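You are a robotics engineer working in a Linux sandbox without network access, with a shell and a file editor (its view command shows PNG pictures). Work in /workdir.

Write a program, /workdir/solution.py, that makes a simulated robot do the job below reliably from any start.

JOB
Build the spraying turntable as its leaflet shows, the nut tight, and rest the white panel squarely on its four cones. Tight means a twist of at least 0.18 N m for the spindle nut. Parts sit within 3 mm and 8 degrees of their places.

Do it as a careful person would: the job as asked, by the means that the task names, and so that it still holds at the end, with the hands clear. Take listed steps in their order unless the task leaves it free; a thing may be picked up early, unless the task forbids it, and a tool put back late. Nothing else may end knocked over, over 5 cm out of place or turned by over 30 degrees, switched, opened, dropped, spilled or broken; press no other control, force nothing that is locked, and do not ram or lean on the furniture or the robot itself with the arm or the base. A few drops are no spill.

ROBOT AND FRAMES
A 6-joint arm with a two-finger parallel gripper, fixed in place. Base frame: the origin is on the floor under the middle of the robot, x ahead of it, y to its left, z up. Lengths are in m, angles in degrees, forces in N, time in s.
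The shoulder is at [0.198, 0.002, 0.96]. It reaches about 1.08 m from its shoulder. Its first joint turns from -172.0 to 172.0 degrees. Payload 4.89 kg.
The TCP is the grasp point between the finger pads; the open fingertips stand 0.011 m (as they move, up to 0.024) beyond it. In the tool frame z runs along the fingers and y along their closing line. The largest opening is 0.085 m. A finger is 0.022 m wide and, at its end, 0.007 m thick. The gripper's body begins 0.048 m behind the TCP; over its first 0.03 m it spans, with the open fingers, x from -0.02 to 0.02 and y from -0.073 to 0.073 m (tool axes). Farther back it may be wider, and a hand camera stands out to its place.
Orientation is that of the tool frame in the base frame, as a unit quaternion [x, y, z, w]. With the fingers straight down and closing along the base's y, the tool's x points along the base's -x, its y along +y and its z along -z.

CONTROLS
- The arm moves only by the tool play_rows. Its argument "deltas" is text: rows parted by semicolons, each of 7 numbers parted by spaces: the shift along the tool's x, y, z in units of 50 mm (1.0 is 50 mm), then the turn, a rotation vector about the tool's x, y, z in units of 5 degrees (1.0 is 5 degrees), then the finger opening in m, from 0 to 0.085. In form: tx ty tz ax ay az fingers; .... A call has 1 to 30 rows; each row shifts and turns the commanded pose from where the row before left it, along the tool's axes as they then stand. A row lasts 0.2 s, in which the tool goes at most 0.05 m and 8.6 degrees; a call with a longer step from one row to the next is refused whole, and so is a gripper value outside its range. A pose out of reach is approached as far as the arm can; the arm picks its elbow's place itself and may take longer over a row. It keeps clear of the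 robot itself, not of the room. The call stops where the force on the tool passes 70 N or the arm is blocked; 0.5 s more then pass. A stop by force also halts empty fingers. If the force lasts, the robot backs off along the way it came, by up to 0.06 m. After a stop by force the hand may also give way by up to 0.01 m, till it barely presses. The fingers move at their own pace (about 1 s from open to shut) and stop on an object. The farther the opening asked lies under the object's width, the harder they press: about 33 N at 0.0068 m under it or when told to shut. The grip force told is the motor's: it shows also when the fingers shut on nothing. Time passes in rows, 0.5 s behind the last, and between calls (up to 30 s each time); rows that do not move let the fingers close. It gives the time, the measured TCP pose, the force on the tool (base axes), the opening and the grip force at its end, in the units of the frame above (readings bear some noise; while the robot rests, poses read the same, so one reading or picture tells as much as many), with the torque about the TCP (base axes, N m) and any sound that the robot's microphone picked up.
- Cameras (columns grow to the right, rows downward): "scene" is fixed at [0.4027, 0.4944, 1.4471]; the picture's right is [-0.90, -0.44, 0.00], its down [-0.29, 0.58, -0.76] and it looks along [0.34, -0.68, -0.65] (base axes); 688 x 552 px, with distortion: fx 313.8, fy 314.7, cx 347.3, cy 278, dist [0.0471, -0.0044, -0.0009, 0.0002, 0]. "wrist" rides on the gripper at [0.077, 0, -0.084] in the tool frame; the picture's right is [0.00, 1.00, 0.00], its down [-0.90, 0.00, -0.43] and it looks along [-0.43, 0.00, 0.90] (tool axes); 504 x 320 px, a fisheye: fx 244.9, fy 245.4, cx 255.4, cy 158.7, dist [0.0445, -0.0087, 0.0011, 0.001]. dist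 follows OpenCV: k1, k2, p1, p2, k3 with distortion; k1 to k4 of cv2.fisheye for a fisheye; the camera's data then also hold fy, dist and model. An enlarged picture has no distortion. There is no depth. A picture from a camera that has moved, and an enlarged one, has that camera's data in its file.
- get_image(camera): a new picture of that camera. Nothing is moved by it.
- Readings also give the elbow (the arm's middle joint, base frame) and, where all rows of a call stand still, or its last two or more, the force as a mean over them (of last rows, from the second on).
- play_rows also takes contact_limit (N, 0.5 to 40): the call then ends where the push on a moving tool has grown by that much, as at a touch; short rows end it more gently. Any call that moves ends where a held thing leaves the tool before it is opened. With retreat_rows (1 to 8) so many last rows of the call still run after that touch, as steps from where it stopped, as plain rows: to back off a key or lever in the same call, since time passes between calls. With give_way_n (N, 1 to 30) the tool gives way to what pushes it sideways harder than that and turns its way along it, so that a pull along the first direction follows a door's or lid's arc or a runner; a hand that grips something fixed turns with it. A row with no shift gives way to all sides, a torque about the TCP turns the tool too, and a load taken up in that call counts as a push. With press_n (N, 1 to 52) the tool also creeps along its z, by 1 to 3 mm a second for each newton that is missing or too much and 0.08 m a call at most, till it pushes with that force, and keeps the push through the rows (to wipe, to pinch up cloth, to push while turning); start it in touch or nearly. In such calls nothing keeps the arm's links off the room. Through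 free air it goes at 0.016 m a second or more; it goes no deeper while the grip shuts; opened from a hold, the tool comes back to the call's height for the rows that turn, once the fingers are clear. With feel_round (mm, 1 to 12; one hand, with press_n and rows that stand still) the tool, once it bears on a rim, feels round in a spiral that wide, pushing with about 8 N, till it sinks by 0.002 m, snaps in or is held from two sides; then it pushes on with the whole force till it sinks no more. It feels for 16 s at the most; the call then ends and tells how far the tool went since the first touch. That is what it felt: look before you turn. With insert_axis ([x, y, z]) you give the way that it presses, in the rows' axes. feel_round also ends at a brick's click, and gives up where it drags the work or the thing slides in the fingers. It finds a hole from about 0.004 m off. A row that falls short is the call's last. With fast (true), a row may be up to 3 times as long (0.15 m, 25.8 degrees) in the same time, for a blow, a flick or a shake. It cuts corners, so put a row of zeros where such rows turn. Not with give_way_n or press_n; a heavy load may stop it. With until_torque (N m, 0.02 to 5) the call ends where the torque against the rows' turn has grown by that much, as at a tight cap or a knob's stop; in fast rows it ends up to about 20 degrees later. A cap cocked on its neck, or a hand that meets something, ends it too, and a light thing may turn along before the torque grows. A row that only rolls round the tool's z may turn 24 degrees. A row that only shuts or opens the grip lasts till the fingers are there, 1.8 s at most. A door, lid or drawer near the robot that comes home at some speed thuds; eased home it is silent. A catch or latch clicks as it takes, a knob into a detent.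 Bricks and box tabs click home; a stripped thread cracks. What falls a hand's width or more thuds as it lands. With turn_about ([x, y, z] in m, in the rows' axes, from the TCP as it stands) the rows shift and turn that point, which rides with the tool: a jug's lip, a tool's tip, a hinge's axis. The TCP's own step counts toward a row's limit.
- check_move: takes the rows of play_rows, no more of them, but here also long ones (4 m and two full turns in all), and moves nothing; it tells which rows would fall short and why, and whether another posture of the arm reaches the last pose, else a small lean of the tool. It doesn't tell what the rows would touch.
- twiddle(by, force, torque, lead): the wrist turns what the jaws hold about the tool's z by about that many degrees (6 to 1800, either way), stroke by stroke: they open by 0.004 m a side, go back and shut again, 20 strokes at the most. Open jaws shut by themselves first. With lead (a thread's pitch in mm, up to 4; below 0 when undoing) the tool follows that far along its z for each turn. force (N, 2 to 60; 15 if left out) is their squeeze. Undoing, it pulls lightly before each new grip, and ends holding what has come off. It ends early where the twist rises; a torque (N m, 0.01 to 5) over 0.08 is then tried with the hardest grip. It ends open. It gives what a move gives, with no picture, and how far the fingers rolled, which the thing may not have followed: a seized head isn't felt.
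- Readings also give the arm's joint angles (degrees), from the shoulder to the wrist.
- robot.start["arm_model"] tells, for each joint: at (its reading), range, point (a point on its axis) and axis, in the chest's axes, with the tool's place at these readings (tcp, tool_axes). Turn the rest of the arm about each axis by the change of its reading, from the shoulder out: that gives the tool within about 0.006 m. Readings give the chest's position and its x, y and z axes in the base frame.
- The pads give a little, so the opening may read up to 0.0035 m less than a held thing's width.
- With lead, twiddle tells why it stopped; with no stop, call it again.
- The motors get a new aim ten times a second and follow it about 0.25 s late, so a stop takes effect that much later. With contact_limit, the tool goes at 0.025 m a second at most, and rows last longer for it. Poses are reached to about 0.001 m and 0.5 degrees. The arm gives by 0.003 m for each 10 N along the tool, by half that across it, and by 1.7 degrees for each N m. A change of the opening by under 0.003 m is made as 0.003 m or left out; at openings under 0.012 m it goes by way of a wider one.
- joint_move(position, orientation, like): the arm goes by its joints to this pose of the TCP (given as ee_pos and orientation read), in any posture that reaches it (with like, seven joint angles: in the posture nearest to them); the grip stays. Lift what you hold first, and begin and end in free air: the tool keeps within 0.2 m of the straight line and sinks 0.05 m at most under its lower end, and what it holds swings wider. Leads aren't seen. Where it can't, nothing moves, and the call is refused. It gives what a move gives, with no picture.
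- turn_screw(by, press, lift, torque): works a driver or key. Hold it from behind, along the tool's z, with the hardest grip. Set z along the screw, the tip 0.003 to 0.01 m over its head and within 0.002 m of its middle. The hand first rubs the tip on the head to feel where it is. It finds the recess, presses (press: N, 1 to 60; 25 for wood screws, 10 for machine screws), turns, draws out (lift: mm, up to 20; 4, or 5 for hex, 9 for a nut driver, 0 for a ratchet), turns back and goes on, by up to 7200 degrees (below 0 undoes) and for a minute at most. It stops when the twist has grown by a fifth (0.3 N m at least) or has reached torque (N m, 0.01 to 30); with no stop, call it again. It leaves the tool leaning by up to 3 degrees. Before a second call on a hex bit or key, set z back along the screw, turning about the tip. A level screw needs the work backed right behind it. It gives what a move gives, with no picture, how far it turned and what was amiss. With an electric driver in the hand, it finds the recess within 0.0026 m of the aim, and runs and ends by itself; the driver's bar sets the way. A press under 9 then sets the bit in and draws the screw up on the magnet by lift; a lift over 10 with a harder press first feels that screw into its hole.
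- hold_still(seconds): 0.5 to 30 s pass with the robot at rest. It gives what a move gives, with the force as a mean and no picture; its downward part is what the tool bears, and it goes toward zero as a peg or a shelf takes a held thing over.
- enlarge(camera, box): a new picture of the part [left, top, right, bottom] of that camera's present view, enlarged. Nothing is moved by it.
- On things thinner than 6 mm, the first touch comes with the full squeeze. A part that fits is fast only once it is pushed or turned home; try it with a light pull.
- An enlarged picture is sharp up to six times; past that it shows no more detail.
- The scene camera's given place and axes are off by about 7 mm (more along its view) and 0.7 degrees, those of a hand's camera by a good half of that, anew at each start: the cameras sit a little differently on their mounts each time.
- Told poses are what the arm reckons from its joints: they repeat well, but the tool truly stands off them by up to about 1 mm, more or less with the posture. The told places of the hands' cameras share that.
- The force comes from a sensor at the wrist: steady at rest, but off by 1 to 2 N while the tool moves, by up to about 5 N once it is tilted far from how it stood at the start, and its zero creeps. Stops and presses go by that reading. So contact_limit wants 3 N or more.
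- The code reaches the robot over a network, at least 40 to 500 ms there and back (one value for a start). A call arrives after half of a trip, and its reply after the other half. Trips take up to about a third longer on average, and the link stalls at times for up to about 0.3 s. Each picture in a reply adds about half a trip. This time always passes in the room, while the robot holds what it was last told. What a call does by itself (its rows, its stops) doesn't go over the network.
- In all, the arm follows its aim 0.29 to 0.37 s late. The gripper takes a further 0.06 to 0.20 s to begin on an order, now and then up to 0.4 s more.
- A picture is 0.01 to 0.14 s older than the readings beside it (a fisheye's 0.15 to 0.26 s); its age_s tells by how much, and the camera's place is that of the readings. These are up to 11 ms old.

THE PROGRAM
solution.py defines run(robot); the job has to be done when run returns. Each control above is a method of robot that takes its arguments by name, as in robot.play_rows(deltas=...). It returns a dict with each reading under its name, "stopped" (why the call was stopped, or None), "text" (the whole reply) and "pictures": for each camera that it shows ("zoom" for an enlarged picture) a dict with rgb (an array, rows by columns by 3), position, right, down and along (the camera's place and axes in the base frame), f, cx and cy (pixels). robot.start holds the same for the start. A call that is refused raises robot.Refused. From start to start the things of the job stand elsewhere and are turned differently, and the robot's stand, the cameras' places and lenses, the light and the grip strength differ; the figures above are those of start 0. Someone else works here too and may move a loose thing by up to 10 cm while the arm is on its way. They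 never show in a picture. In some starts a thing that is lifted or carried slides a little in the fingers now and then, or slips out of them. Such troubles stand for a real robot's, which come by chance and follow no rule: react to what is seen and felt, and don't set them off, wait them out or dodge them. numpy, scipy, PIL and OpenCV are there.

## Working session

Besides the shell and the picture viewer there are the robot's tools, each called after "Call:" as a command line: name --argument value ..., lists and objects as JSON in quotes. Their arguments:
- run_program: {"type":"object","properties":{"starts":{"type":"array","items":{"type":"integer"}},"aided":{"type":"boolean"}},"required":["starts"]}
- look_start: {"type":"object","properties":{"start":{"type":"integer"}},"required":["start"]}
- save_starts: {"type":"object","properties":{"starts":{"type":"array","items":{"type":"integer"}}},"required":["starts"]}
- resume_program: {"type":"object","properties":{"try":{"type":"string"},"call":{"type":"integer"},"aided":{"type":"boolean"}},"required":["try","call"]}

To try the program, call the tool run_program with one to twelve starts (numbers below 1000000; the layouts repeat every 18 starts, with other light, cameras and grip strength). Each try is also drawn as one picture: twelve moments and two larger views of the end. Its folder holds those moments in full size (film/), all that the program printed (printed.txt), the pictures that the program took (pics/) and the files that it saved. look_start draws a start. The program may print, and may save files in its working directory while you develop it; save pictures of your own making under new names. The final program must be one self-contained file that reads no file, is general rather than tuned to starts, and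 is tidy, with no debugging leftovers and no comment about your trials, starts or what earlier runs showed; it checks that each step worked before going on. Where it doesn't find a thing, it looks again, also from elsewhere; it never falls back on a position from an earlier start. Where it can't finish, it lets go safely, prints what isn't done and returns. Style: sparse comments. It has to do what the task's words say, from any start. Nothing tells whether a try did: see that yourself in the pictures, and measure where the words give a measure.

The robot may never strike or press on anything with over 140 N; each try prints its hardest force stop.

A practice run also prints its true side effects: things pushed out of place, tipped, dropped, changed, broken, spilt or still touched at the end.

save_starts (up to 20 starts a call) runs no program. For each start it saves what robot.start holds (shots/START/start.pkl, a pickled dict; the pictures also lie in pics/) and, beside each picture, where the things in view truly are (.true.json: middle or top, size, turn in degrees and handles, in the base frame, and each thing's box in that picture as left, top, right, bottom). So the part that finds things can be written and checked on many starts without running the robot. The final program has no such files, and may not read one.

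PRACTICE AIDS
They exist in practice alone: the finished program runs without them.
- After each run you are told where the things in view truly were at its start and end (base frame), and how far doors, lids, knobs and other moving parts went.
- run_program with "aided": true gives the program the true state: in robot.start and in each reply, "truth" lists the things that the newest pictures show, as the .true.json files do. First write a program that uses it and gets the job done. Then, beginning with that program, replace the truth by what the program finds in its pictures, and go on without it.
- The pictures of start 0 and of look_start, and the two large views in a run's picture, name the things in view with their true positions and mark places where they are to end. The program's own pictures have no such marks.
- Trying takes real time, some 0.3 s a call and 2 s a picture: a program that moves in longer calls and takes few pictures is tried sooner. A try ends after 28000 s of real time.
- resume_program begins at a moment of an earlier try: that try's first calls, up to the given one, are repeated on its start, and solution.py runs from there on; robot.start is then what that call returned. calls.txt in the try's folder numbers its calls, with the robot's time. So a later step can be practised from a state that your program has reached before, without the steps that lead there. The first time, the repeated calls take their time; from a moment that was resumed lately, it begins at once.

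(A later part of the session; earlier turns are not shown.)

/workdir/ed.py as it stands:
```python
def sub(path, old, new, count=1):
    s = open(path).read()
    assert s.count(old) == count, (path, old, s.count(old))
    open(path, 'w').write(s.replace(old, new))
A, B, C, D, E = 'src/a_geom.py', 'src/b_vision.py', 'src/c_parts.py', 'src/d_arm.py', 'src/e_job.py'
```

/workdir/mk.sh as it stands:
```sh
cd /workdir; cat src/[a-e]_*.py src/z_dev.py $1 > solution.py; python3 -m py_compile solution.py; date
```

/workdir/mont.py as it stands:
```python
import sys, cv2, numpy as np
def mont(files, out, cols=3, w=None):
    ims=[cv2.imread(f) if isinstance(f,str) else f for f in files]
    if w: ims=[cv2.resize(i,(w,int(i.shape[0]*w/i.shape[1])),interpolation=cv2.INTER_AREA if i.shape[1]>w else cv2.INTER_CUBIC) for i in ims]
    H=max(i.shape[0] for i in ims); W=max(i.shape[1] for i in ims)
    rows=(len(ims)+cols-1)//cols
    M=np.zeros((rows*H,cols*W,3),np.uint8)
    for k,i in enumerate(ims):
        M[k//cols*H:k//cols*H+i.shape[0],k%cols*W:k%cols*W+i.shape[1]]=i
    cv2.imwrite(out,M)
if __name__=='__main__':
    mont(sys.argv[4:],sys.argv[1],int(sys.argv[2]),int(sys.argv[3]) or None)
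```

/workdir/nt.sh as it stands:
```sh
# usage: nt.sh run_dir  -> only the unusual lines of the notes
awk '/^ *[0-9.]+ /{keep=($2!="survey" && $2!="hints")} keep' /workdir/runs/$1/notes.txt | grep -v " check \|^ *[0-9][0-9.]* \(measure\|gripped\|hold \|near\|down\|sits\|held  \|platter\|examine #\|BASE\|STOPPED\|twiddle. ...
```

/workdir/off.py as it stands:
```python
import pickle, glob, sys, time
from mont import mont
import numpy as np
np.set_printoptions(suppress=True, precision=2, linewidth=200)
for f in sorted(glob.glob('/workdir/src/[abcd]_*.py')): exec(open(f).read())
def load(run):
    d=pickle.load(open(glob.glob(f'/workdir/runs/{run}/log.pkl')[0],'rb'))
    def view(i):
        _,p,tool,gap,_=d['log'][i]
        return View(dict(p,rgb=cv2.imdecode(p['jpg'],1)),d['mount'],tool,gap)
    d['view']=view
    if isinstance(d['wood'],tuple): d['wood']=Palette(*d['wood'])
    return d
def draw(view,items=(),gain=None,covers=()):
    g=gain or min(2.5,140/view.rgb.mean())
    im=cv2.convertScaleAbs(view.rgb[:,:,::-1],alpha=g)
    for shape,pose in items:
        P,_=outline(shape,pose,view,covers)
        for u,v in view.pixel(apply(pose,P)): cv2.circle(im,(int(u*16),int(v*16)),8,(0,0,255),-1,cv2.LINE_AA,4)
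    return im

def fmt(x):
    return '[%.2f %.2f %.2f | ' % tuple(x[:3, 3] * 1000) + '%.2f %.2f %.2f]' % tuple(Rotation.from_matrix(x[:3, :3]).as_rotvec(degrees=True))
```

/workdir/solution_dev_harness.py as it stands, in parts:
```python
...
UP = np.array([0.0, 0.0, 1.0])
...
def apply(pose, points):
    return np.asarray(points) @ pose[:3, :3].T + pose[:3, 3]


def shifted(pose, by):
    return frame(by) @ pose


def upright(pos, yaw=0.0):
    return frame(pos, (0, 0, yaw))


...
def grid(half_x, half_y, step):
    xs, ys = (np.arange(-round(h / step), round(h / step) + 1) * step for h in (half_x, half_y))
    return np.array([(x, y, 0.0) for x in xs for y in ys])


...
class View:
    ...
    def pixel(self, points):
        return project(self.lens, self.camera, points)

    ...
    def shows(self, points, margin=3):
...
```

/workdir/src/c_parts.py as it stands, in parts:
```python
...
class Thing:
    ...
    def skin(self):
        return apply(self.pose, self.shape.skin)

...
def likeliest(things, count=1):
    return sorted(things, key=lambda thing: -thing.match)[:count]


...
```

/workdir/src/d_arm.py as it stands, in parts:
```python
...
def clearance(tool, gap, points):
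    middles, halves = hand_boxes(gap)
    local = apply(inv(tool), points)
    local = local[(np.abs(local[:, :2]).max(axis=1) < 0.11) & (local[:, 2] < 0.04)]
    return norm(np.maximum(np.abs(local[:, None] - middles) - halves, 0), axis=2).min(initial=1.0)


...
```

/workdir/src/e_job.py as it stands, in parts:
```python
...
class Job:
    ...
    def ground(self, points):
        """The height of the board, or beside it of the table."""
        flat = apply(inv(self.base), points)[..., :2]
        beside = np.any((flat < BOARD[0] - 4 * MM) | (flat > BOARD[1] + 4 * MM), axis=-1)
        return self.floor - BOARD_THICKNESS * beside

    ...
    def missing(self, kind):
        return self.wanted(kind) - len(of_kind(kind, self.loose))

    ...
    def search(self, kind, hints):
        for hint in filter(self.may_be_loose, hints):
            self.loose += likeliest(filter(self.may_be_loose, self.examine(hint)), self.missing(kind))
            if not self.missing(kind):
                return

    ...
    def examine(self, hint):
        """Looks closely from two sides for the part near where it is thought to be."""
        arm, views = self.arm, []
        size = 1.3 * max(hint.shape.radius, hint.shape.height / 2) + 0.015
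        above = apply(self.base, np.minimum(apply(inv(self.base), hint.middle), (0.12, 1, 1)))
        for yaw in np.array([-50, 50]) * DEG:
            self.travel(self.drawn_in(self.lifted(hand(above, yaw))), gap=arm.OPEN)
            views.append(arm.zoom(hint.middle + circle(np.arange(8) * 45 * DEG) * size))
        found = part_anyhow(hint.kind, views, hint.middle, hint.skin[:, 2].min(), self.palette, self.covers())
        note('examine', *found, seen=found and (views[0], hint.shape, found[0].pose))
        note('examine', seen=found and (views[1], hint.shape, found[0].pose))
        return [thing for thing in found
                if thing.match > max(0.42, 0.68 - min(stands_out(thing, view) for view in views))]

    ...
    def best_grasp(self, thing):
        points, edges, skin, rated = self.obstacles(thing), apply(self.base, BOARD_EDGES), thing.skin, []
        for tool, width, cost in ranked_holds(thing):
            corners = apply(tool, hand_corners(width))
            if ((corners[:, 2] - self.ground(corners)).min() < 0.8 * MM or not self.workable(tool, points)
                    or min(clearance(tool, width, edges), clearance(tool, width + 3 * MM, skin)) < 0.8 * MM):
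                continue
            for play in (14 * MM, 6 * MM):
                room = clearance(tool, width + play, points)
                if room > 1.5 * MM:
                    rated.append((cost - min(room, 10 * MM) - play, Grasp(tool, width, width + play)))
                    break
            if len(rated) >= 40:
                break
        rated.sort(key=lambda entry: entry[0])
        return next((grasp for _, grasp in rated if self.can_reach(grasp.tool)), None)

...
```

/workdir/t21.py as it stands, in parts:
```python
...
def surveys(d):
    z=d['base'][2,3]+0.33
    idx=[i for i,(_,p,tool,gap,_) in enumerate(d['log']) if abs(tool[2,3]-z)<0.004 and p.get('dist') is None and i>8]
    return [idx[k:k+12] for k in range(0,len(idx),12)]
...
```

Call:
run_program --starts '[18,19,21,24]'

```text
start 18: the program ran to its end; ended at 896 s after 605 calls; force stops 0; side effects: none; picture: runs/018_start18/film.png
truly, at the start (base frame, m): ball caster middle [0.678, -0.603, 0.761], turned -155.0 degrees; ball caster middle [0.538, -0.557, 0.761], turned -156.0 degrees; ball caster middle [0.66, -0.433, 0.761], turned -142.0 degrees; ball caster middle [0.494, -0.147, 0.761], turned -152.0 degrees; ball caster middle [0.556, -0.462, 0.761], turned 147.0 degrees; nylon bush middle [0.489, -0.04, 0.775], turned 95.0 degrees; platter middle [0.67, 0.076, 0.761], turned 135.0 degrees; retaining collar middle [0.532, -0.251, 0.753], turned 107.0 degrees; painting cone middle [0.591, -0.381, 0.774], turned 128.0 degrees; painting cone middle [0.523, -0.353, 0.774], turned 54.0 degrees; painting cone middle [0.492, -0.455, 0.774], turned 2.0 degrees; painting cone middle [0.697, -0.372, 0.774], turned -48.0 degrees; primed panel middle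 [0.753, -0.531, 0.756], turned 101.0 degrees; spindle nut middle [0.549, -0.122, 0.756], turned 179.0 degrees
truly, at the end (base frame, m): platter middle [0.662, -0.247, 0.802], turned 92.0 degrees; painting cone middle [0.68, -0.187, 0.824], turned 139.0 degrees; painting cone middle [0.644, -0.308, 0.824], turned 86.0 degrees; painting cone middle [0.64, -0.187, 0.824], turned -27.0 degrees; primed panel middle [0.662, -0.247, 0.856], turned 92.0 degrees; turntable base middle [0.662, -0.247, 0.795], turned -90.0 degrees; turntable parts board middle [0.652, -0.247, 0.744], turned -90.0 degrees; turntable leaflet middle [0.929, -0.24, 0.873], turned -90.0 degrees
Looking again: the platter slipped out.
Looking again: the collar slipped out.
The turntable is built.
cpu 79 built 14

start 19: the program ran to its end; ended at 1308 s after 879 calls; force stops 0; side effects: none; picture: runs/018_start19/film.png
truly, at the start (base frame, m): ball caster middle [0.506, -0.084, 0.761], turned -117.0 degrees; ball caster middle [0.741, -0.388, 0.761], turned -2.0 degrees; ball caster middle [0.636, -0.28, 0.761], turned -90.0 degrees; ball caster middle [0.669, -0.031, 0.761], turned -33.0 degrees; ball caster middle [0.694, -0.296, 0.761], turned -64.0 degrees; nylon bush middle [0.537, -0.017, 0.775], turned -90.0 degrees; platter middle [0.608, 0.144, 0.761], turned 141.0 degrees; retaining collar middle [0.591, -0.276, 0.753], turned -176.0 degrees; painting cone middle [0.553, -0.478, 0.774], turned 145.0 degrees; painting cone middle [0.636, -0.365, 0.774], turned 29.0 degrees; painting cone middle [0.532, -0.183, 0.774], turned 142.0 degrees; painting cone middle [0.493, -0.373, 0.774], turned -88.0 degrees; primed panel middle [0.754, -0.5, 0.756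], turned 111.0 degrees; spindle nut middle [0.733, -0.028, 0.756], turned -111.0 degrees; turntable base middle [0.662, -0.147, 0.795], turned -90.0 degrees; turntable parts board middle [0.652, -0.147, 0.744], turned -90.0 degrees
truly, at the end (base frame, m): platter middle [0.662, -0.147, 0.802], turned 90.0 degrees; retaining collar middle [0.663, -0.147, 0.821], turned 150.0 degrees; painting cone middle [0.642, -0.207, 0.824], turned 175.0 degrees; painting cone middle [0.683, -0.087, 0.824], turned 74.0 degrees; painting cone middle [0.682, -0.207, 0.824], turned 112.0 degrees; painting cone middle [0.642, -0.086, 0.824], turned -118.0 degrees; primed panel middle [0.661, -0.147, 0.856], turned -91.0 degrees; spindle nut middle [0.662, -0.147, 0.832], turned -163.0 degrees; turntable base middle [0.662, -0.147, 0.795], turned -90.0 degrees; turntable parts board middle [0.652, -0.147, 0.744], turned -90.0 degrees; turntable leaflet middle [0.937, -0.107, 0.873], turned -90.0 degrees
Looking again: the caster was missed.
Looking again: the caster slipped out.
Looking again: the platter slipped out.
Looking again: the collar slipped out.
Looking again: the fingers met something beside the collar.
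Looking again: the cone slipped out.
Looking again: the panel slipped out.
The turntable is built.
cpu 128 built 14

start 21: the program ran to its end; ended at 1352 s after 916 calls; force stops 0; side effects: none; picture: runs/018_start21/film.png
truly, at the start (base frame, m): ball caster middle [0.49, -0.017, 0.761], turned -87.0 degrees; ball caster middle [0.551, -0.18, 0.761], turned -2.0 degrees; ball caster middle [0.642, -0.29, 0.761], turned -162.0 degrees; ball caster middle [0.654, -0.235, 0.761], turned 136.0 degrees; ball caster middle [0.546, -0.048, 0.761], turned 164.0 degrees; nylon bush middle [0.583, -0.239, 0.775], turned 99.0 degrees; platter middle [0.701, 0.093, 0.761], turned 0.0 degrees; retaining collar middle [0.566, 0.13, 0.753], turned -143.0 degrees; painting cone middle [0.531, -0.401, 0.774], turned -132.0 degrees; painting cone middle [0.511, -0.163, 0.774], turned 126.0 degrees; painting cone middle [0.757, -0.314, 0.774], turned -8.0 degrees; painting cone middle [0.63, -0.358, 0.774], turned 61.0 degrees; primed panel middle [0.747, -0.437, 0.756], turned 92.0 degrees; spindle nut middle [0.477, 0.215, 0.75], turned -105.0 degrees; turntable base middle [0.662, -0.097, 0.795], turned -90.0 degrees
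truly, at the end (base frame, m): platter middle [0.662, -0.097, 0.802], turned 90.0 degrees; painting cone middle [0.642, -0.157, 0.824], turned -102.0 degrees; painting cone middle [0.683, -0.037, 0.824], turned 164.0 degrees; painting cone middle [0.642, -0.036, 0.824], turned 31.0 degrees; primed panel middle [0.662, -0.097, 0.856], turned -90.0 degrees; turntable base middle [0.662, -0.097, 0.795], turned -90.0 degrees; turntable parts board middle [0.652, -0.097, 0.744], turned -90.0 degrees; turntable leaflet middle [0.927, -0.097, 0.873], turned -90.0 degrees
Looking again: the caster slipped out.
Looking again: the caster slipped out.
Looking again: the bush slipped out.
Looking again: the collar slipped out.
Looking again: the cone slipped out.
Looking again: the panel slipped out.
Looking again: the panel slipped out.
The turntable is built.
cpu 232 built 14

start 24: the program ran to its end; ended at 1011 s after 761 calls; force stops 0; side effects: none; picture: runs/018_start24/film.png
truly, at the start (base frame, m): ball caster middle [0.567, -0.319, 0.761], turned -15.0 degrees; ball caster middle [0.744, -0.478, 0.761], turned -12.0 degrees; ball caster middle [0.679, -0.506, 0.761], turned 7.0 degrees; ball caster middle [0.585, -0.502, 0.761], turned 114.0 degrees; ball caster middle [0.634, -0.507, 0.761], turned -69.0 degrees; nylon bush middle [0.567, -0.048, 0.775], turned 61.0 degrees; platter middle [0.752, 0.013, 0.761], turned -170.0 degrees; retaining collar middle [0.553, -0.154, 0.753], turned -158.0 degrees; painting cone middle [0.794, -0.543, 0.774], turned -93.0 degrees; painting cone middle [0.658, -0.346, 0.774], turned 60.0 degrees; painting cone middle [0.552, -0.557, 0.774], turned 68.0 degrees; painting cone middle [0.729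, -0.419, 0.774], turned -172.0 degrees; primed panel middle [0.807, -0.427, 0.756], turned -87.0 degrees; spindle nut middle [0.567, 0.131, 0.756], turned -36.0 degrees
truly, at the end (base frame, m): platter middle [0.712, -0.197, 0.802], turned -90.0 degrees; retaining collar middle [0.713, -0.197, 0.821], turned -158.0 degrees; painting cone middle [0.732, -0.136, 0.824], turned -2.0 degrees; painting cone middle [0.692, -0.136, 0.824], turned 20.0 degrees; painting cone middle [0.692, -0.257, 0.824], turned 99.0 degrees; painting cone middle [0.733, -0.257, 0.824], turned 159.0 degrees; primed panel middle [0.712, -0.197, 0.856], turned -90.0 degrees; spindle nut middle [0.712, -0.197, 0.832], turned -56.0 degrees; turntable base middle [0.712, -0.197, 0.795], turned -90.0 degrees; turntable parts board middle [0.702, -0.197, 0.744], turned -90.0 degrees; turntable leaflet middle [0.981, -0.225, 0.873], turned -91.0 degrees
Looking again: the caster is no longer there.
Looking again: the bush slipped out.
Looking again: the platter slipped out.
Looking again: the cone slipped out.
Looking again: the panel slipped out.
The turntable is built.
cpu 76 built 14
```

```bash
cd /workdir; for r in 18 19 21 24; do echo == $r; sh nt.sh 018_start$r 125 | grep -v "examine $\|pressed {} (.* -\?0\.[0-9]*)" | head -50; done
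```

```text
== 18
 290.4 DROP platter 2 4 
 295.1 LOST [] [669.1 75.3 899.9 | -0.7 180.0 0.2] 
 295.1 SETBACK the platter slipped out 
 375.8 DROP collar 2 6 
 380.9 LOST [] [661.4 -248.2 890.8 | -0.5 -180.0 -0.0] 
 380.9 SETBACK the collar slipped out 
    collar [600.3 -252.3 799.0 | 0.0 0.0 0.0] 0.88 #42 v95
 691.9 twiddle (0.22 1.07 -5.10) ['fingers rolled: 195.0', 'strokes: 4', 'stopped: the twist at the wrist rose to the torque 
== 19
  88.8 SETBACK the caster was missed 
 177.2 LOST [] [695.3 -295.6 898.2 | 0.0 180.0 0.0] 
 177.2 SETBACK the caster slipped out 
 386.7 pressed {} (0.61 -0.39 59.77) [0.6, 0.1, 1.4] 
 423.5 DROP platter 1 4 
 428.7 LOST [] [608.8 144.5 901.6 | 9.3 -179.5 0.4] 
 428.7 SETBACK the platter slipped out 
 518.4 DROP collar 2 7 
 523.9 LOST [] [663.5 -146.0 891.5 | -0.4 -180.0 0.4] 
 523.9 SETBACK the collar slipped out 
    collar [615.1 -240.6 762.8 | -43.4 82.1 43.5] 0.55 
    collar [620.5 -216.3 786.2 | -38.1 15.8 130.4] 0.28 
    collar [604.3 -215.8 798.2 | 102.8 38.3 -104.1] 0.21 #49 v132
 607.1 touch  [616.4 -240.2 816.5 | -79.5 151.5 7.7] 
 607.1 SETBACK the fingers met something beside the collar 
    collar [615.3 -240.7 762.1 | -43.4 82.0 43.5] 0.58 
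    collar [623.0 -219.9 773.0 | -37.4 24.8 108.1] 0.27 
    collar [607.1 -231.8 790.2 | -30.4 61.1 46.7] 0.25 #53 v151
 679.9 touch  [543.0 -283.2 777.3 | -104.1 104.4 37.6] 
 679.9 set down -40 [543.2 -274.9 762.4 | -69.7 70.0 68.4] 
 712.3 touch  [526.4 -30.4 771.7 | 64.3 -110.6 34.0] 
 712.3 set down 55.84 [518.6 -45.5 756.0 | 0.0 0.1 -116.1] 
 968.5 twiddle (-0.96 -0.74 -5.38) ['fingers rolled: 181.0', 'strokes: 4', 'stopped: the twist at the wrist rose to the torqu
1042.3 DROP cone 1 12 
1048.7 LOST [] [683.7 -86.4 863.8 | -46.5 173.5 0.2] 
1048.7 SETBACK the cone slipped out 
1230.0 DROP panel 3 4 
1235.8 LOST [] [754.3 -498.8 889.7 | 102.6 147.6 -0.9] 
1235.8 SETBACK the panel slipped out 
1295.9 SLID [-1.8 1.5 0.2 | -0.1 -0.2 0.2] 0.953 0.9158 0.056 #108 v236
== 21
    nut [480.6 215.0 744.1 | 54.8 1.8 -167.6] 0.88 
    nut [477.2 215.6 777.2 | -102.6 36.2 106.5] 0.23 #1 v24
 258.8 LOST [] [641.9 -290.9 852.7 | 68.9 -166.2 -0.0] 
 258.8 SETBACK the caster slipped out 
    nut [480.6 214.8 744.3 | 54.8 1.6 -168.1] 0.89 
    nut [472.5 221.2 796.9 | -103.4 37.0 105.4] 0.22 #26 v64
 321.6 LOST [] [645.7 -298.3 851.9 | -46.4 173.7 -0.4] 
 321.6 SETBACK the caster slipped out 
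    caster [635.9 -286.8 759.4 | -97.5 44.3 98.9] 0.58 
    caster [625.4 -273.3 792.4 | 86.9 94.1 -49.6] 0.22 #31 v84
    nut [480.8 215.0 743.6 | 54.7 1.8 -167.6] 0.69 
    nut [476.7 217.1 777.9 | -106.4 31.1 110.7] 0.23 #33 v86
 419.3 touch  [524.1 66.2 771.6 | 63.8 -110.8 34.0] 
 419.3 set down 55.74 [516.9 52.0 747.9 | 0.0 -0.0 -120.0] 
 472.3 DROP bush 3 4 
 477.5 LOST [] [583.4 -239.3 910.5 | -0.2 -179.8 -0.5] 
 477.5 SETBACK the bush slipped out 
    nut [480.7 214.8 743.7 | 54.5 1.8 -167.8] 0.76 
    nut [477.4 215.4 776.6 | -103.0 36.1 106.5] 0.26 #46 v114
    cone [757.1 -314.4 748.4 | 0.0 0.0 0.0] 0.81 
    cone [757.1 -314.5 770.7 | -88.4 156.6 0.2] 0.48 #48 v116
 602.3 pressed {} (0.18 -0.41 6.62) [0.6, 0.4, -1.6] 
 628.9 DROP collar 4 10 
 634.5 LOST [] [662.1 -96.0 892.0 | 0.4 -179.9 0.4] 
 634.5 SETBACK the collar slipped out 
    nut [480.8 214.8 743.5 | 54.0 1.6 -168.3] 0.80 
    nut [477.5 215.1 776.3 | -102.9 37.1 105.4] 0.24 #63 v146
    cone [757.1 -314.4 748.6 | 0.0 0.0 0.0] 0.79 #65 v148
 937.2 twiddle (-0.36 0.81 -4.35) ['fingers rolled: 200.0', 'strokes: 4', 'stopped: the twist at the wrist rose to the torque
 965.7 DROP cone 4 10 
 971.3 LOST [] [681.9 -36.7 862.1 | -47.0 173.6 0.2] 
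 971.3 SETBACK the cone slipped out 
    cone [757.1 -314.4 748.4 | 0.0 0.0 0.0] 0.77 
    cone [756.6 -314.0 771.8 | 74.9 160.9 -1.8] 0.37 #82 v180
    cone [611.3 -90.3 798.9 | 0.0 0.0 0.0] 0.85 
    cone [615.3 -95.3 809.9 | 31.9 111.9 -20.2] 0.31 #84 v184
1233.5 DROP panel 3 4 
1238.8 LOST [] [747.8 -437.4 889.2 | -125.4 -129.0 -0.5] 
1238.8 SETBACK the panel slipped out 
1287.2 LOST [] [741.0 -408.6 888.5 | -106.8 -144.6 0.2] 
1287.2 SETBACK the panel slipped out 
== 24
 167.7 SETBACK the caster is no longer there 
 275.0 DROP bush 1 4 
 279.6 LOST [] [566.0 -48.1 910.7 | 0.4 -179.9 -0.5] 
 279.6 SETBACK the bush slipped out 
 358.1 DROP platter 2 17 
 365.0 LOST [] [710.6 -197.2 897.2 | -109.6 142.8 0.5] 
 365.0 SETBACK the platter slipped out 
 457.8 pressed {} (0.54 -0.26 8.17) [-1.5, 0.3, 4.9] 
 672.4 twiddle (0.71 0.73 -7.26) ['fingers rolled: 202.0', 'strokes: 4', 'stopped: the twist at the wrist rose to the torque 
 698.3 DROP cone 2 4 
 702.9 LOST [] [657.7 -346.4 894.5 | 23.9 -178.4 -0.2] 
 702.9 SETBACK the cone slipped out 
    cone [793.2 -543.3 748.1 | 0.0 0.0 0.0] 0.84 
    cone [793.1 -543.3 770.6 | -111.0 141.5 0.2] 0.47 #59 v142
 807.0 touch  [689.0 -446.5 778.5 | -0.3 171.9 0.3] 
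 807.0 set down -8.186 [691.2 -447.7 748.0 | 0.2 -0.0 60.7] 
 948.5 DROP panel 1 4 
 953.0 LOST [] [805.6 -427.0 888.4 | 123.7 130.3 0.0] 
 953.0 SETBACK the panel slipped out 
```

```bash
cd /workdir && awk '/^ *[0-9.]+ /{p=($1>70 && $1<90)} p' runs/018_start19/notes.txt | cut -c1-170 | grep -v "^    "; awk '/^ *[0-9.]+ /{p=($1>110 && $1<118 && $2=="survey")} p' runs/018_start19/notes.txt | grep caster; awk '/^ *[0-9.]+ /{p=($1>378 && $1<400)} p' runs/018_start19/notes.txt | cut -c1-170; python3 mont.py /tmp/a.png 3 330 runs/018_start19/m00[123].jpg
```

```text
  73.3 measure caster [670.1 -30.2 749.5 | 0.0 0.0 0.0] 0.8481 (-0.54 -0.06 0.01) #1 v24
  73.3 check every row is in reach 
  76.8 measure caster [670.2 -30.1 749.4 | 0.0 0.0 0.0] 0.8843 (0.09 0.09 -0.10) #2 v25
  86.9 gripped 0.0102 0 [0.4, 0.2, 0.6] [670.6 -30.2 781.0 | -90.1 155.8 0.4] (0.43 -0.07 -0.35) 0.022 0.036 [0.0 -0.0 32.0 | -90.0 155.9 0.0] 
  86.9 hold [-3.3 1.6 31.6 | -90.1 155.8 0.4] (0.61 3.65 -0.00) 0.2835 #3 v26
  88.8 SETBACK the caster was missed 
    caster [507.3 -82.8 749.4 | 0.0 0.0 0.0] 0.91 
    caster [636.6 -279.1 749.4 | 0.0 0.0 0.0] 0.84 
    caster [688.5 42.4 749.3 | 0.0 0.0 0.0] 0.83 
    caster [696.1 -295.1 749.4 | 0.0 0.0 0.0] 0.80 
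    caster [742.9 -387.3 749.5 | 0.0 0.0 0.0] 0.78 
 381.2 near (0.41 -0.00 80.07) [0.2, 0.3, 0.5] 
 383.2 down (0.61 -0.20 59.77) [0.8, 0.2, 1.7] 
 386.7 pressed {} (0.61 -0.39 59.77) [0.6, 0.1, 1.4] 
 386.7 held  [0.1 0.3 0.5 | 0.1 0.5 -0.0] 0.7777 0.8707 0.0179 #36 v89
 393.4 near (-0.13 -0.71 80.59) [0.2, 0.4, 0.3] 
 397.8 down (0.62 0.65 0.39) [0.4, 0.2, 0.2] 
```

View /tmp/a.png

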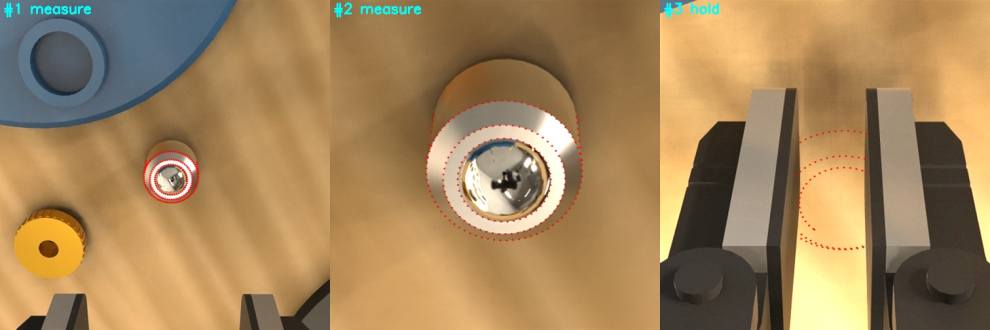

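```bash
cd /workdir && python3 - <<'E'
from ed import *
sub(E, '''                room = clearance(tool, width + play, points)
''', '''                room = min(clearance(shifted(tool, UP * above), width + play, points) for above in (0, 0.02, 0.04))
''')
sub(E, '''        return [thing for thing in found
                if thing.match''', '''        return [thing for thing in found if thing.skin[:, 2].min() > self.ground(thing.middle) - 0.012
                and thing.match''')
sub(E, '''likeliest(filter(self.may_be_loose, self.examine(hint)), self.missing(kind))''', '''likeliest(filter(self.may_be_loose, self.examine(hint)))''')
E
sed "s/__ARGS__/('bush','platter','collar','nut','cone','panel'), 0.75, 1, None/" x_drop.tpl > x_drop.py && sh mk.sh x_drop.py
```

```text
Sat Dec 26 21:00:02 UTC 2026
```

Call:
run_program --starts '[26,27,28,30,31,33]'

```text
start 26: the program ran to its end; ended at 1380 s after 844 calls; force stops 0; side effects: none; picture: runs/019_start26/film.png
truly, at the start (base frame, m): ball caster middle [0.578, -0.333, 0.761], turned 11.0 degrees; ball caster middle [0.742, -0.601, 0.761], turned -3.0 degrees; ball caster middle [0.629, -0.428, 0.761], turned 98.0 degrees; ball caster middle [0.639, -0.603, 0.761], turned 81.0 degrees; ball caster middle [0.808, -0.611, 0.761], turned -10.0 degrees; nylon bush middle [0.585, -0.168, 0.775], turned -26.0 degrees; platter middle [0.604, 0.097, 0.761], turned -171.0 degrees; retaining collar middle [0.778, -0.133, 0.753], turned -6.0 degrees; painting cone middle [0.587, -0.249, 0.774], turned -27.0 degrees; painting cone middle [0.68, -0.542, 0.774], turned -54.0 degrees; painting cone middle [0.675, -0.415, 0.774], turned -15.0 degrees; painting cone middle [0.71, -0.366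, 0.774], turned 30.0 degrees; primed panel middle [0.807, -0.477, 0.756], turned -87.0 degrees; spindle nut middle [0.619, -0.095, 0.756], turned 168.0 degrees
truly, at the end (base frame, m): platter middle [0.712, -0.247, 0.802], turned -90.0 degrees; painting cone middle [0.692, -0.187, 0.824], turned -91.0 degrees; painting cone middle [0.692, -0.307, 0.824], turned 16.0 degrees; painting cone middle [0.733, -0.307, 0.824], turned -89.0 degrees; primed panel middle [0.713, -0.247, 0.856], turned -89.0 degrees; turntable base middle [0.712, -0.247, 0.795], turned -90.0 degrees; turntable parts board middle [0.702, -0.247, 0.744], turned -90.0 degrees; turntable leaflet middle [0.982, -0.306, 0.873], turned -91.0 degrees
Looking again: the caster is no longer there.
Looking again: the bush slipped out.
Looking again: the collar slipped out.
Looking again: the nut slipped out.
Looking again: the cone slipped out.
Looking again: the panel slipped out.
The turntable is built.
cpu 97 built 14

start 27: the program ran to its end; ended at 1342 s after 784 calls; force stops 0; side effects: none; picture: runs/019_start27/film.png
truly, at the start (base frame, m): ball caster middle [0.541, -0.027, 0.761], turned -67.0 degrees; ball caster middle [0.628, -0.341, 0.761], turned 72.0 degrees; ball caster middle [0.496, -0.464, 0.761], turned 8.0 degrees; ball caster middle [0.588, -0.4, 0.761], turned -147.0 degrees; ball caster middle [0.558, -0.331, 0.761], turned -96.0 degrees; nylon bush middle [0.444, -0.201, 0.775], turned -72.0 degrees; platter middle [0.651, 0.156, 0.761], turned -98.0 degrees; retaining collar middle [0.6, -0.003, 0.753], turned -139.0 degrees; painting cone middle [0.486, -0.113, 0.774], turned 167.0 degrees; painting cone middle [0.709, -0.334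, 0.774], turned 90.0 degrees; painting cone middle [0.453, -0.251, 0.774], turned 73.0 degrees; painting cone middle [0.477, -0.366, 0.774], turned 28.0 degrees; primed panel middle [0.713, -0.443, 0.756], turned 111.0 degrees; spindle nut middle [0.43, 0.004, 0.751], turned 106.0 degrees
truly, at the end (base frame, m): platter middle [0.612, -0.148, 0.802], turned -90.0 degrees; retaining collar middle [0.612, -0.147, 0.821], turned -63.0 degrees; painting cone middle [0.592, -0.087, 0.824], turned -139.0 degrees; painting cone middle [0.632, -0.207, 0.824], turned 0.0 degrees; painting cone middle [0.632, -0.088, 0.824], turned 102.0 degrees; painting cone middle [0.592, -0.208, 0.824], turned 59.0 degrees; primed panel middle [0.612, -0.148, 0.856], turned -90.0 degrees; turntable base middle [0.612, -0.147, 0.795], turned -90.0 degrees; turntable parts board middle [0.602, -0.147, 0.744], turned -90.0 degrees; turntable leaflet middle [0.883, -0.154, 0.873], turned -90.0 degrees
Looking again: the platter slipped out.
Looking again: the collar slipped out.
Looking again: the nut slipped out.
Looking again: the cone slipped out.
The turntable is built.
cpu 183 built 14

start 28: the program ran to its end; ended at 1691 s after 1017 calls; force stops 0; side effects: none; picture: runs/019_start28/film.png
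truly, at the start (base frame, m): ball caster middle [0.482, -0.132, 0.761], turned 10.0 degrees; ball caster middle [0.598, -0.207, 0.761], turned 94.0 degrees; ball caster middle [0.581, -0.254, 0.761], turned -145.0 degrees; ball caster middle [0.551, -0.435, 0.761], turned 25.0 degrees; ball caster middle [0.6, -0.305, 0.761], turned -120.0 degrees; nylon bush middle [0.443, -0.043, 0.775], turned 112.0 degrees; platter middle [0.642, 0.153, 0.761], turned -90.0 degrees; retaining collar middle [0.434, 0.045, 0.751], turned 157.0 degrees; painting cone middle [0.499, -0.258, 0.774], turned -28.0 degrees; painting cone middle [0.49, -0.421, 0.774], turned -90.0 degrees; painting cone middle [0.445, -0.398, 0.774], turned -20.0 degrees; painting cone middle [0.465, -0.178, 0.774], turned 125.0 degrees; primed panel middle [0.697, -0.367, 0.756], turned 88.0 degrees; spindle nut middle [0.593, 0.028, 0.756], turned 11.0 degrees
truly, at the end (base frame, m): platter middle [0.612, -0.097, 0.802], turned -87.0 degrees; retaining collar middle [0.612, -0.096, 0.821], turned -108.0 degrees; painting cone middle [0.635, -0.156, 0.824], turned -56.0 degrees; painting cone middle [0.595, -0.157, 0.824], turned -57.0 degrees; painting cone middle [0.629, -0.036, 0.824], turned 12.0 degrees; painting cone middle [0.589, -0.038, 0.824], turned 94.0 degrees; primed panel middle [0.612, -0.097, 0.856], turned -87.0 degrees; spindle nut middle [0.612, -0.097, 0.832], turned 51.0 degrees; turntable base middle [0.612, -0.097, 0.795], turned -90.0 degrees; turntable parts board middle [0.602, -0.097, 0.744], turned -90.0 degrees; turntable leaflet middle [0.877, -0.097, 0.873], turned -90.0 degrees
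Looking again: the caster was missed.
Looking again: the caster slipped out.
Looking again: the bush slipped out.
Looking again: the platter slipped out.
Looking again: the collar slipped out.
Looking again: the nut slipped out.
Looking again: the cone slipped out.
Looking again: the panel slipped out.
The turntable is built.
cpu 436 built 14

start 30: the program ran to its end; ended at 1516 s after 1058 calls; force stops 0; side effects: none; picture: runs/019_start30/film.png
truly, at the start (base frame, m): ball caster middle [0.715, -0.075, 0.761], turned -76.0 degrees; ball caster middle [0.781, -0.353, 0.761], turned -40.0 degrees; ball caster middle [0.823, -0.321, 0.761], turned -174.0 degrees; ball caster middle [0.617, -0.118, 0.761], turned -17.0 degrees; ball caster middle [0.669, -0.311, 0.761], turned 1.0 degrees; nylon bush middle [0.721, -0.317, 0.775], turned -170.0 degrees; platter middle [0.789, 0.144, 0.761], turned -19.0 degrees; retaining collar middle [0.809, -0.07, 0.753], turned 8.0 degrees; painting cone middle [0.618, -0.194, 0.774], turned 27.0 degrees; painting cone middle [0.611, -0.302, 0.774], turned 79.0 degrees; painting cone middle [0.692, -0.542, 0.774], turned -81.0 degrees; painting cone middle [0.637, -0.55, 0.774], turned -174.0 degrees; primed panel middle [0.867, -0.471, 0.756], turned 104.0 degrees; spindle nut middle [0.591, -0.052, 0.756], turned -146.0 degrees
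truly, at the end (base frame, m): platter middle [0.762, -0.197, 0.802], turned -90.0 degrees; painting cone middle [0.742, -0.257, 0.824], turned 59.0 degrees; painting cone middle [0.782, -0.137, 0.824], turned 108.0 degrees; painting cone middle [0.782, -0.257, 0.824], turned -111.0 degrees; painting cone middle [0.742, -0.137, 0.824], turned 156.0 degrees; primed panel middle [0.762, -0.197, 0.856], turned -90.0 degrees; turntable base middle [0.762, -0.197, 0.795], turned -90.0 degrees; turntable parts board middle [0.752, -0.197, 0.744], turned -90.0 degrees; turntable leaflet middle [1.032, -0.221, 0.873], turned -89.0 degrees
Looking again: the bush slipped out.
Looking again: the bush is no longer there.
Looking again: the bush is no longer there.
Looking again: the bush is no longer there.
Looking again: the platter slipped out.
Looking again: the collar slipped out.
Looking again: the nut slipped out.
Looking again: the cone slipped out.
Looking again: the panel slipped out.
The turntable is built.
cpu 198 built 14

start 31: the program ran to its end; ended at 1267 s after 773 calls; force stops 0; side effects: none; picture: runs/019_start31/film.png
truly, at the start (base frame, m): ball caster middle [0.549, -0.412, 0.761], turned 127.0 degrees; ball caster middle [0.641, -0.596, 0.761], turned 177.0 degrees; ball caster middle [0.483, -0.281, 0.761], turned 48.0 degrees; ball caster middle [0.477, -0.487, 0.761], turned -64.0 degrees; ball caster middle [0.506, -0.605, 0.761], turned -128.0 degrees; nylon bush middle [0.455, -0.136, 0.775], turned -121.0 degrees; platter middle [0.627, 0.043, 0.761], turned -108.0 degrees; retaining collar middle [0.675, -0.116, 0.753], turned -45.0 degrees; painting cone middle [0.531, -0.499, 0.774], turned -18.0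 degrees; painting cone middle [0.699, -0.362, 0.774], turned -89.0 degrees; painting cone middle [0.66, -0.362, 0.774], turned -125.0 degrees; painting cone middle [0.611, -0.44, 0.774], turned -21.0 degrees; primed panel middle [0.707, -0.477, 0.756], turned -87.0 degrees; spindle nut middle [0.449, 0.064, 0.756], turned 6.0 degrees
truly, at the end (base frame, m): platter middle [0.612, -0.247, 0.802], turned -89.0 degrees; retaining collar middle [0.612, -0.247, 0.821], turned -62.0 degrees; painting cone middle [0.593, -0.307, 0.824], turned 13.0 degrees; painting cone middle [0.633, -0.307, 0.824], turned -58.0 degrees; painting cone middle [0.649, -0.34, 0.774], turned -104.0 degrees; painting cone middle [0.631, -0.187, 0.824], turned 9.0 degrees; primed panel middle [0.707, -0.477, 0.756], turned -87.0 degrees; spindle nut middle [0.612, -0.247, 0.832], turned -18.0 degrees; turntable base middle [0.612, -0.247, 0.795], turned -90.0 degrees; turntable parts board middle [0.602, -0.247, 0.744], turned -90.0 degrees; turntable leaflet middle [0.885, -0.262, 0.873], turned -90.0 degrees
Looking again: the bush slipped out.
Looking again: the platter slipped out.
Looking again: the collar slipped out.
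Looking again: the cone slipped out.
Stopped: the cone was not found.
Not done: 1 x cone, 1 x panel.
cpu 241 built 12

start 33: the program ran to its end; ended at 1214 s after 866 calls; force stops 0; side effects: none; picture: runs/019_start33/film.png
truly, at the start (base frame, m): ball caster middle [0.691, -0.437, 0.761], turned 34.0 degrees; ball caster middle [0.633, -0.32, 0.761], turned 71.0 degrees; ball caster middle [0.816, -0.317, 0.761], turned 47.0 degrees; ball caster middle [0.596, -0.275, 0.761], turned 0.0 degrees; ball caster middle [0.688, -0.555, 0.761], turned 79.0 degrees; nylon bush middle [0.841, -0.049, 0.775], turned 29.0 degrees; platter middle [0.751, 0.135, 0.761], turned -96.0 degrees; retaining collar middle [0.598, -0.063, 0.753], turned 57.0 degrees; painting cone middle [0.59, -0.445, 0.774], turned -69.0 degrees; painting cone middle [0.757, -0.481, 0.774], turned -145.0 degrees; painting cone middle [0.823, -0.545, 0.774], turned -102.0 degrees; painting cone middle [0.611, -0.494, 0.774], turned 122.0 degrees; primed panel middle [0.857, -0.427, 0.756], turned -87.0 degrees; spindle nut middle [0.736, -0.077, 0.756], turned 116.0 degrees; turntable base middle [0.762, -0.197, 0.795], turned -90.0 degrees; turntable parts board middle [0.752, -0.197, 0.744], turned -90.0 degrees
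truly, at the end (base frame, m): platter middle [0.762, -0.197, 0.802], turned -90.0 degrees; retaining collar middle [0.762, -0.197, 0.821], turned 63.0 degrees; painting cone middle [0.743, -0.137, 0.824], turned -96.0 degrees; painting cone middle [0.782, -0.137, 0.824], turned -116.0 degrees; painting cone middle [0.742, -0.257, 0.824], turned -13.0 degrees; painting cone middle [0.782, -0.257, 0.824], turned 111.0 degrees; primed panel middle [0.762, -0.197, 0.856], turned 90.0 degrees; turntable base middle [0.762, -0.197, 0.795], turned -90.0 degrees; turntable parts board middle [0.752, -0.197, 0.744], turned -90.0 degrees; turntable leaflet middle [1.03, -0.227, 0.873], turned -90.0 degrees
Looking again: the bush slipped out.
Looking again: the bush is no longer there.
Looking again: the platter slipped out.
Looking again: the collar slipped out.
Looking again: the cone slipped out.
Looking again: the panel slipped out.
The turntable is built.
cpu 119 built 14
```

```bash
cd /workdir; awk '/^ *[0-9.]+ /{p=($1>840)} p' runs/019_start31/notes.txt | grep -v " check \|examine $\|examine #\|near \|down (\|held  " | cut -c1-120 | awk '/survey/{s=1} 1' | sed -n '1,200p' | grep -A60 "DROP cone" | head -75
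```

```text
(no output)
```

```bash
cd /workdir && for r in 30 33; do echo == $r; awk '/^ *[0-9.]+ /{keep=($2!="survey" && $2!="hints")} keep' runs/019_start$r/notes.txt | grep -v " check \|examine $\|examine #" | sed -n '/DROP bush/,/sits bush/p' | grep -v "near\|down (\|held  " | cut -c1-125 | head -36; done
```

```text
== 30
 248.5 DROP bush 4 6 
 251.8 STOPPED [] 0.0076 
 253.4 LOST [] [762.1 -196.6 910.6 | -0.4 -179.9 0.4] 
 253.4 SETBACK the bush slipped out 
    bush [764.6 -215.8 820.6 | -30.0 12.3 132.8] 0.21 #29 v67
    bush [791.7 144.6 766.9 | -32.9 4.8 160.3] 0.24 #31 v69
    bush [522.8 -571.6 756.1 | -22.4 18.2 99.9] 0.35 
    bush [500.2 -593.8 767.5 | -9.0 25.5 38.1] 0.32 
    bush [539.8 -595.3 764.6 | 137.6 2.6 -113.9] 0.32 
    bush [543.6 -600.4 737.1 | 130.7 14.7 -110.4] 0.26 
    bush [529.9 -584.2 758.3 | -18.3 96.2 16.1] 0.24 #33 v71
    bush [816.3 -410.0 763.1 | -11.0 90.5 10.8] 0.22 #35 v92
    bush [744.7 -262.9 781.7 | 106.6 75.6 -63.8] 0.71 #37 v94
 449.0 measure bush [744.6 -263.0 781.8 | 106.4 75.6 -63.8] 0.7857 (-0.13 -0.13 0.10) #39 v96
 452.0 measure bush [744.6 -263.0 781.8 | 106.7 75.7 -63.7] 0.9128 (0.05 0.00 -0.01) #40 v97
 461.4 gripped 0.0181 31.5 [-1.0, -0.7, 1.2] [734.3 -293.0 781.7 | 103.0 -145.2 2.0] (-0.04 -0.56 -0.11) 0.018 0.032 [-14.8 0
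 461.4 hold [-31.5 0.0 -1.6 | -87.3 -1.2 -156.8] (0.04 -0.26 0.30) 0.6474 #41 v98
 475.9 touch ["stopped in row 1: the force on the tool changed by as much as was asked; the commanded pose now lies on the ro
 475.9 set down 31.77 [741.7 -397.3 765.2 | -68.8 69.9 68.7] 
 485.2 measure bush [741.7 -390.4 766.2 | -70.5 69.6 69.3] 0.458 (0.06 6.81 0.15) #42 v99
 488.9 measure bush [741.6 -389.6 766.2 | -71.2 69.8 69.3] 0.3872 (-0.18 0.81 0.05) #43 v100
 488.9 SETBACK the bush is no longer there 
    bush [742.2 -393.5 764.8 | -76.2 75.3 65.4] 0.78 #44 v116
 540.0 measure bush [741.9 -393.6 765.4 | -76.5 75.7 65.1] 0.7818 (-0.24 -0.13 0.55) #46 v118
 543.2 measure bush [741.8 -393.5 765.7 | -76.5 75.7 65.1] 0.8798 (-0.10 0.16 0.35) #47 v119
 552.4 gripped 0.0181 32.3 [0.2, -0.3, -0.3] [741.5 -358.5 776.8 | -126.4 -127.2 -0.7] (0.05 -0.33 -0.28) 0.018 0.032 [-16.9 
 552.4 hold [-35.3 -0.6 10.6 | 115.5 0.1 137.7] (-0.76 -0.23 0.02) 0.7873 #48 v120
 559.1 touch ["stopped in row 1: the force on the tool changed by as much as was asked; the commanded pose now lies on the ro
 559.1 set down 10.01 [692.6 -396.9 765.0 | -69.6 68.7 69.3] 
 567.6 measure bush [693.0 -390.9 766.2 | -70.3 69.3 69.5] 0.4613 (0.40 5.96 0.23) #49 v121
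 571.3 measure bush [692.9 -389.9 766.4 | -71.1 69.7 69.4] 0.3661 (-0.08 1.07 0.17) #50 v122
 571.3 SETBACK the bush is no longer there 
    bush [693.6 -394.4 765.0 | -76.3 75.4 65.4] 0.80 #51 v138
 622.0 measure bush [693.6 -394.8 765.5 | -76.6 75.6 65.2] 0.7654 (-0.00 -0.47 0.49) #53 v140
 625.1 measure bush [693.1 -394.7 765.8 | -76.5 75.6 65.2] 0.8852 (-0.50 0.12 0.30) #54 v141
 634.2 gripped 0.0181 29.1 [0.0, 0.3, -0.2] [692.8 -359.1 777.9 | -125.9 -127.7 -0.5] (0.15 0.33 0.71) 0.018 0.032 [-16.9 -0.
== 33
 249.3 DROP bush 2 7 
 252.7 STOPPED [] 0.0067 
 254.3 LOST [] [762.0 -197.1 909.7 | -0.2 -179.9 -0.4] 
 254.3 SETBACK the bush slipped out 
    bush [790.8 -70.9 765.0 | -12.2 98.4 10.4] 0.55 #29 v69
 332.7 measure bush [790.9 -71.0 765.2 | -12.2 98.6 10.3] 0.8982 (0.11 -0.15 0.18) #31 v71
 335.8 measure bush [791.0 -71.1 765.2 | -12.2 98.6 10.4] 0.9156 (0.10 -0.12 -0.01) #32 v72
 345.0 gripped 0.0179 35.8 [0.2, -0.1, 0.6] [825.3 -63.3 776.7 | -22.1 177.8 0.7] (0.08 -0.73 0.10) 0.018 0.032 [-16.9 -0.0 3
 345.0 hold [35.5 -0.1 11.0 | 0.0 -79.8 -0.5] (0.09 -0.77 0.01) 0.8611 #33 v73
 355.8 touch ["stopped in row 1: the force on the tool changed by as much as was asked; the commanded pose now lies on the ro
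 355.8 set down -10.17 [816.6 4.5 764.3 | 68.8 69.6 -69.5] 
 370.1 measure bush [815.9 0.3 765.5 | 69.0 70.0 -68.5] 0.4501 (-0.70 -4.18 0.06) #34 v74
 373.5 measure bush [816.4 -1.5 766.1 | 70.2 71.4 -67.7] 0.3965 (0.51 -1.83 0.62) #35 v75
 373.5 SETBACK the bush is no longer there 
    bush [815.8 3.0 765.4 | 75.6 76.2 -64.4] 0.46 #36 v91
 423.2 measure bush [816.0 3.1 765.0 | 75.4 76.1 -64.4] 0.9043 (0.16 0.03 -0.36) #38 v93
 426.7 measure bush [816.4 3.5 765.0 | 75.4 76.1 -64.5] 0.9229 (0.42 0.42 -0.08) #39 v94
 435.9 gripped 0.0179 33.5 [0.5, -0.5, 1.6] [816.1 -39.4 775.8 | -102.9 101.4 39.9] (-0.70 -0.05 -0.21) 0.018 0.032 [-17.6 0.
 435.9 hold [-24.0 -0.0 37.2 | -158.9 -0.9 -84.5] (-0.68 -0.01 -0.06) 0.8583 #40 v95
 449.5 touch ["stopped in row 1: the force on the tool changed by as much as was asked; the commanded pose now lies on the ro
 449.5 set down 55.96 [691.5 -371.2 748.3 | -0.0 -0.3 -150.6] 
 458.8 measure bush [692.1 -370.5 748.5 | 0.0 0.0 0.0] 0.7709 (0.63 0.59 0.15) #41 v96
 461.8 measure bush [692.0 -370.7 748.7 | 0.0 0.0 0.0] 0.8259 (-0.13 -0.24 0.15) #42 v97
 471.3 gripped 0.0179 32.3 [-0.4, -0.2, 0.9] [692.8 -370.9 793.2 | -0.2 -179.8 -0.5] (0.82 -0.17 0.37) 0.018 0.032 [0.0 0.0 4
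 471.3 hold [0.7 0.3 44.6 | 0.2 179.7 0.5] (-0.05 0.37 -0.07) 0.7494 #43 v98
 486.1 pressed {} (-0.35 -0.70 54.71) [-0.3, -0.1, 0.2] 
 492.6 sits bush (-0.39 -0.01 0.08) 0.3916 0.8987 #45 v100
```

```bash
cd /workdir && sed -n '/DROP cone/,$p' runs/019_start31/notes.txt | grep -v " check \|examine $\|examine #\|near \|down (\|held  \|platter \|measure\|gripped\|hold " | cut -c1-100 | head -70
```

```text
 792.7 DROP cone 1 6 
 795.9 STOPPED [] 0.0108 
 797.5 LOST [] [632.0 -306.5 862.2 | 39.0 175.6 -0.2] 
 797.5 SETBACK the cone slipped out 
 816.4 survey 
    cone [530.9 -499.0 748.7 | 0.0 0.0 0.0] 0.76 
    cone [610.8 -440.9 748.8 | 0.0 0.0 0.0] 0.68 
    cone [698.7 -361.8 748.9 | 0.0 0.0 0.0] 0.58 
    panel [707.1 -477.0 748.9 | 0.0 0.0 93.3] 0.80 
 828.9 hints 29 
    cone [672.6 -350.5 799.3 | 36.7 151.3 -8.1] 0.89 
    cone [662.0 -354.7 753.9 | -35.4 8.6 149.1] 0.78 
    cone [715.8 -365.0 765.8 | 118.5 43.6 -91.1] 0.72 
    cone [654.4 -351.3 765.2 | -81.2 79.7 62.1] 0.55 
    cone [698.3 -361.8 749.1 | 0.0 0.0 0.0] 0.72 
    cone [717.6 -378.6 758.5 | 135.2 24.3 -97.0] 0.22 
    cone [698.0 -374.9 791.5 | -89.4 53.5 89.6] 0.21 #64 v149
    cone [644.1 -336.0 781.4 | 45.9 154.6 -7.8] 0.41 
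    cone [647.2 -341.9 771.8 | -29.8 9.6 141.5] 0.36 
    cone [704.1 -365.3 757.2 | -121.9 32.6 100.2] 0.26 #66 v151
 980.3 sits cone (0.38 -0.19 0.91) 0.9055 0.914 #73 v166
    cone [610.5 -439.8 749.1 | 0.0 0.0 0.0] 0.72 
    cone [605.9 -436.6 757.5 | 38.9 106.5 -26.4] 0.22 #76 v169
1038.6 sits cone (-1.18 -0.52 0.80) 1.184 0.9101 #81 v174
1077.6 sits cone (-0.81 -0.41 1.15) 1.149 0.9488 #87 v180
1101.1 survey 
    panel [707.1 -477.3 748.9 | 0.0 0.0 93.2] 0.79 
1101.1 hints 24 
    cone [668.1 -324.3 763.0 | 113.4 31.2 -107.0] 0.86 
    cone [638.1 -186.7 810.6 | 131.9 1.0 -121.7] 0.71 
    cone [660.3 -326.5 766.0 | -18.0 104.8 13.6] 0.56 
    cone [643.7 -314.9 767.7 | -4.3 4.1 93.5] 0.47 
    cone [651.9 -351.9 760.1 | -61.4 73.9 61.4] 0.28 #89 v197
    cone [630.0 -187.3 799.1 | 0.0 0.0 0.0] 0.79 #91 v199
    cone [631.1 -188.7 817.0 | -126.0 47.7 82.0] 0.32 #93 v203
1196.9 survey 
    panel [707.3 -476.7 748.9 | 0.0 0.0 92.9] 0.84 
1196.9 hints 30 
    cone [662.1 -170.7 749.5 | 0.0 0.0 0.0] 1.11 
    cone [665.8 -310.2 750.6 | 0.0 0.0 0.0] 0.97 
    cone [640.4 -320.6 747.9 | 13.5 21.4 -63.3] 0.43 
    cone [631.7 -325.7 781.4 | -9.7 24.6 42.2] 0.34 #95 v222
    cone [635.2 -192.0 815.4 | -116.3 53.8 81.8] 0.29 
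    cone [634.6 -182.3 796.0 | 91.7 53.2 -89.8] 0.24 #97 v224
1261.8 Traceback (most recent call last):
  File "solution.py", line 1476, in run
    job.build()
    ~~~~~~~~~^^
  File "solution.py", line 1447, in build
    self.fit_one(step)
    ~~~~~~~~~~~~^^^^^^
  File "solution.py", line 1418, in fit_one
    raise Trouble(f'the {kind} was not found')
<run_path>.Trouble: the cone was not found
 
```

```bash
cd /workdir && cat > t23.py <<'E'
from off import *
from t21 import surveys
d=load('019_start31'); S=surveys(d)
P=upright((0.649,-0.340,0.749)); ims=[]
for s in S[-3:]:
    for i in s:
        v=d['view'](i)
        if v.shows(P[:3,3]+grid(.015,.015,.015)).all():
            c=v.pixel(apply(P,UP*0.02)).astype(int); im=cv2.copyMakeBorder(draw(v),100,100,100,100,0)
            ims.append(cv2.resize(im[c[1]:c[1]+200,c[0]:c[0]+200],(300,300))); break
for i in (151,152,222):
    ims.append(cv2.resize(draw(d['view'](i)),(300,300)))
mont(ims,'/tmp/a.png',3)
E
python3 t23.py
```

```text
(no output)
```

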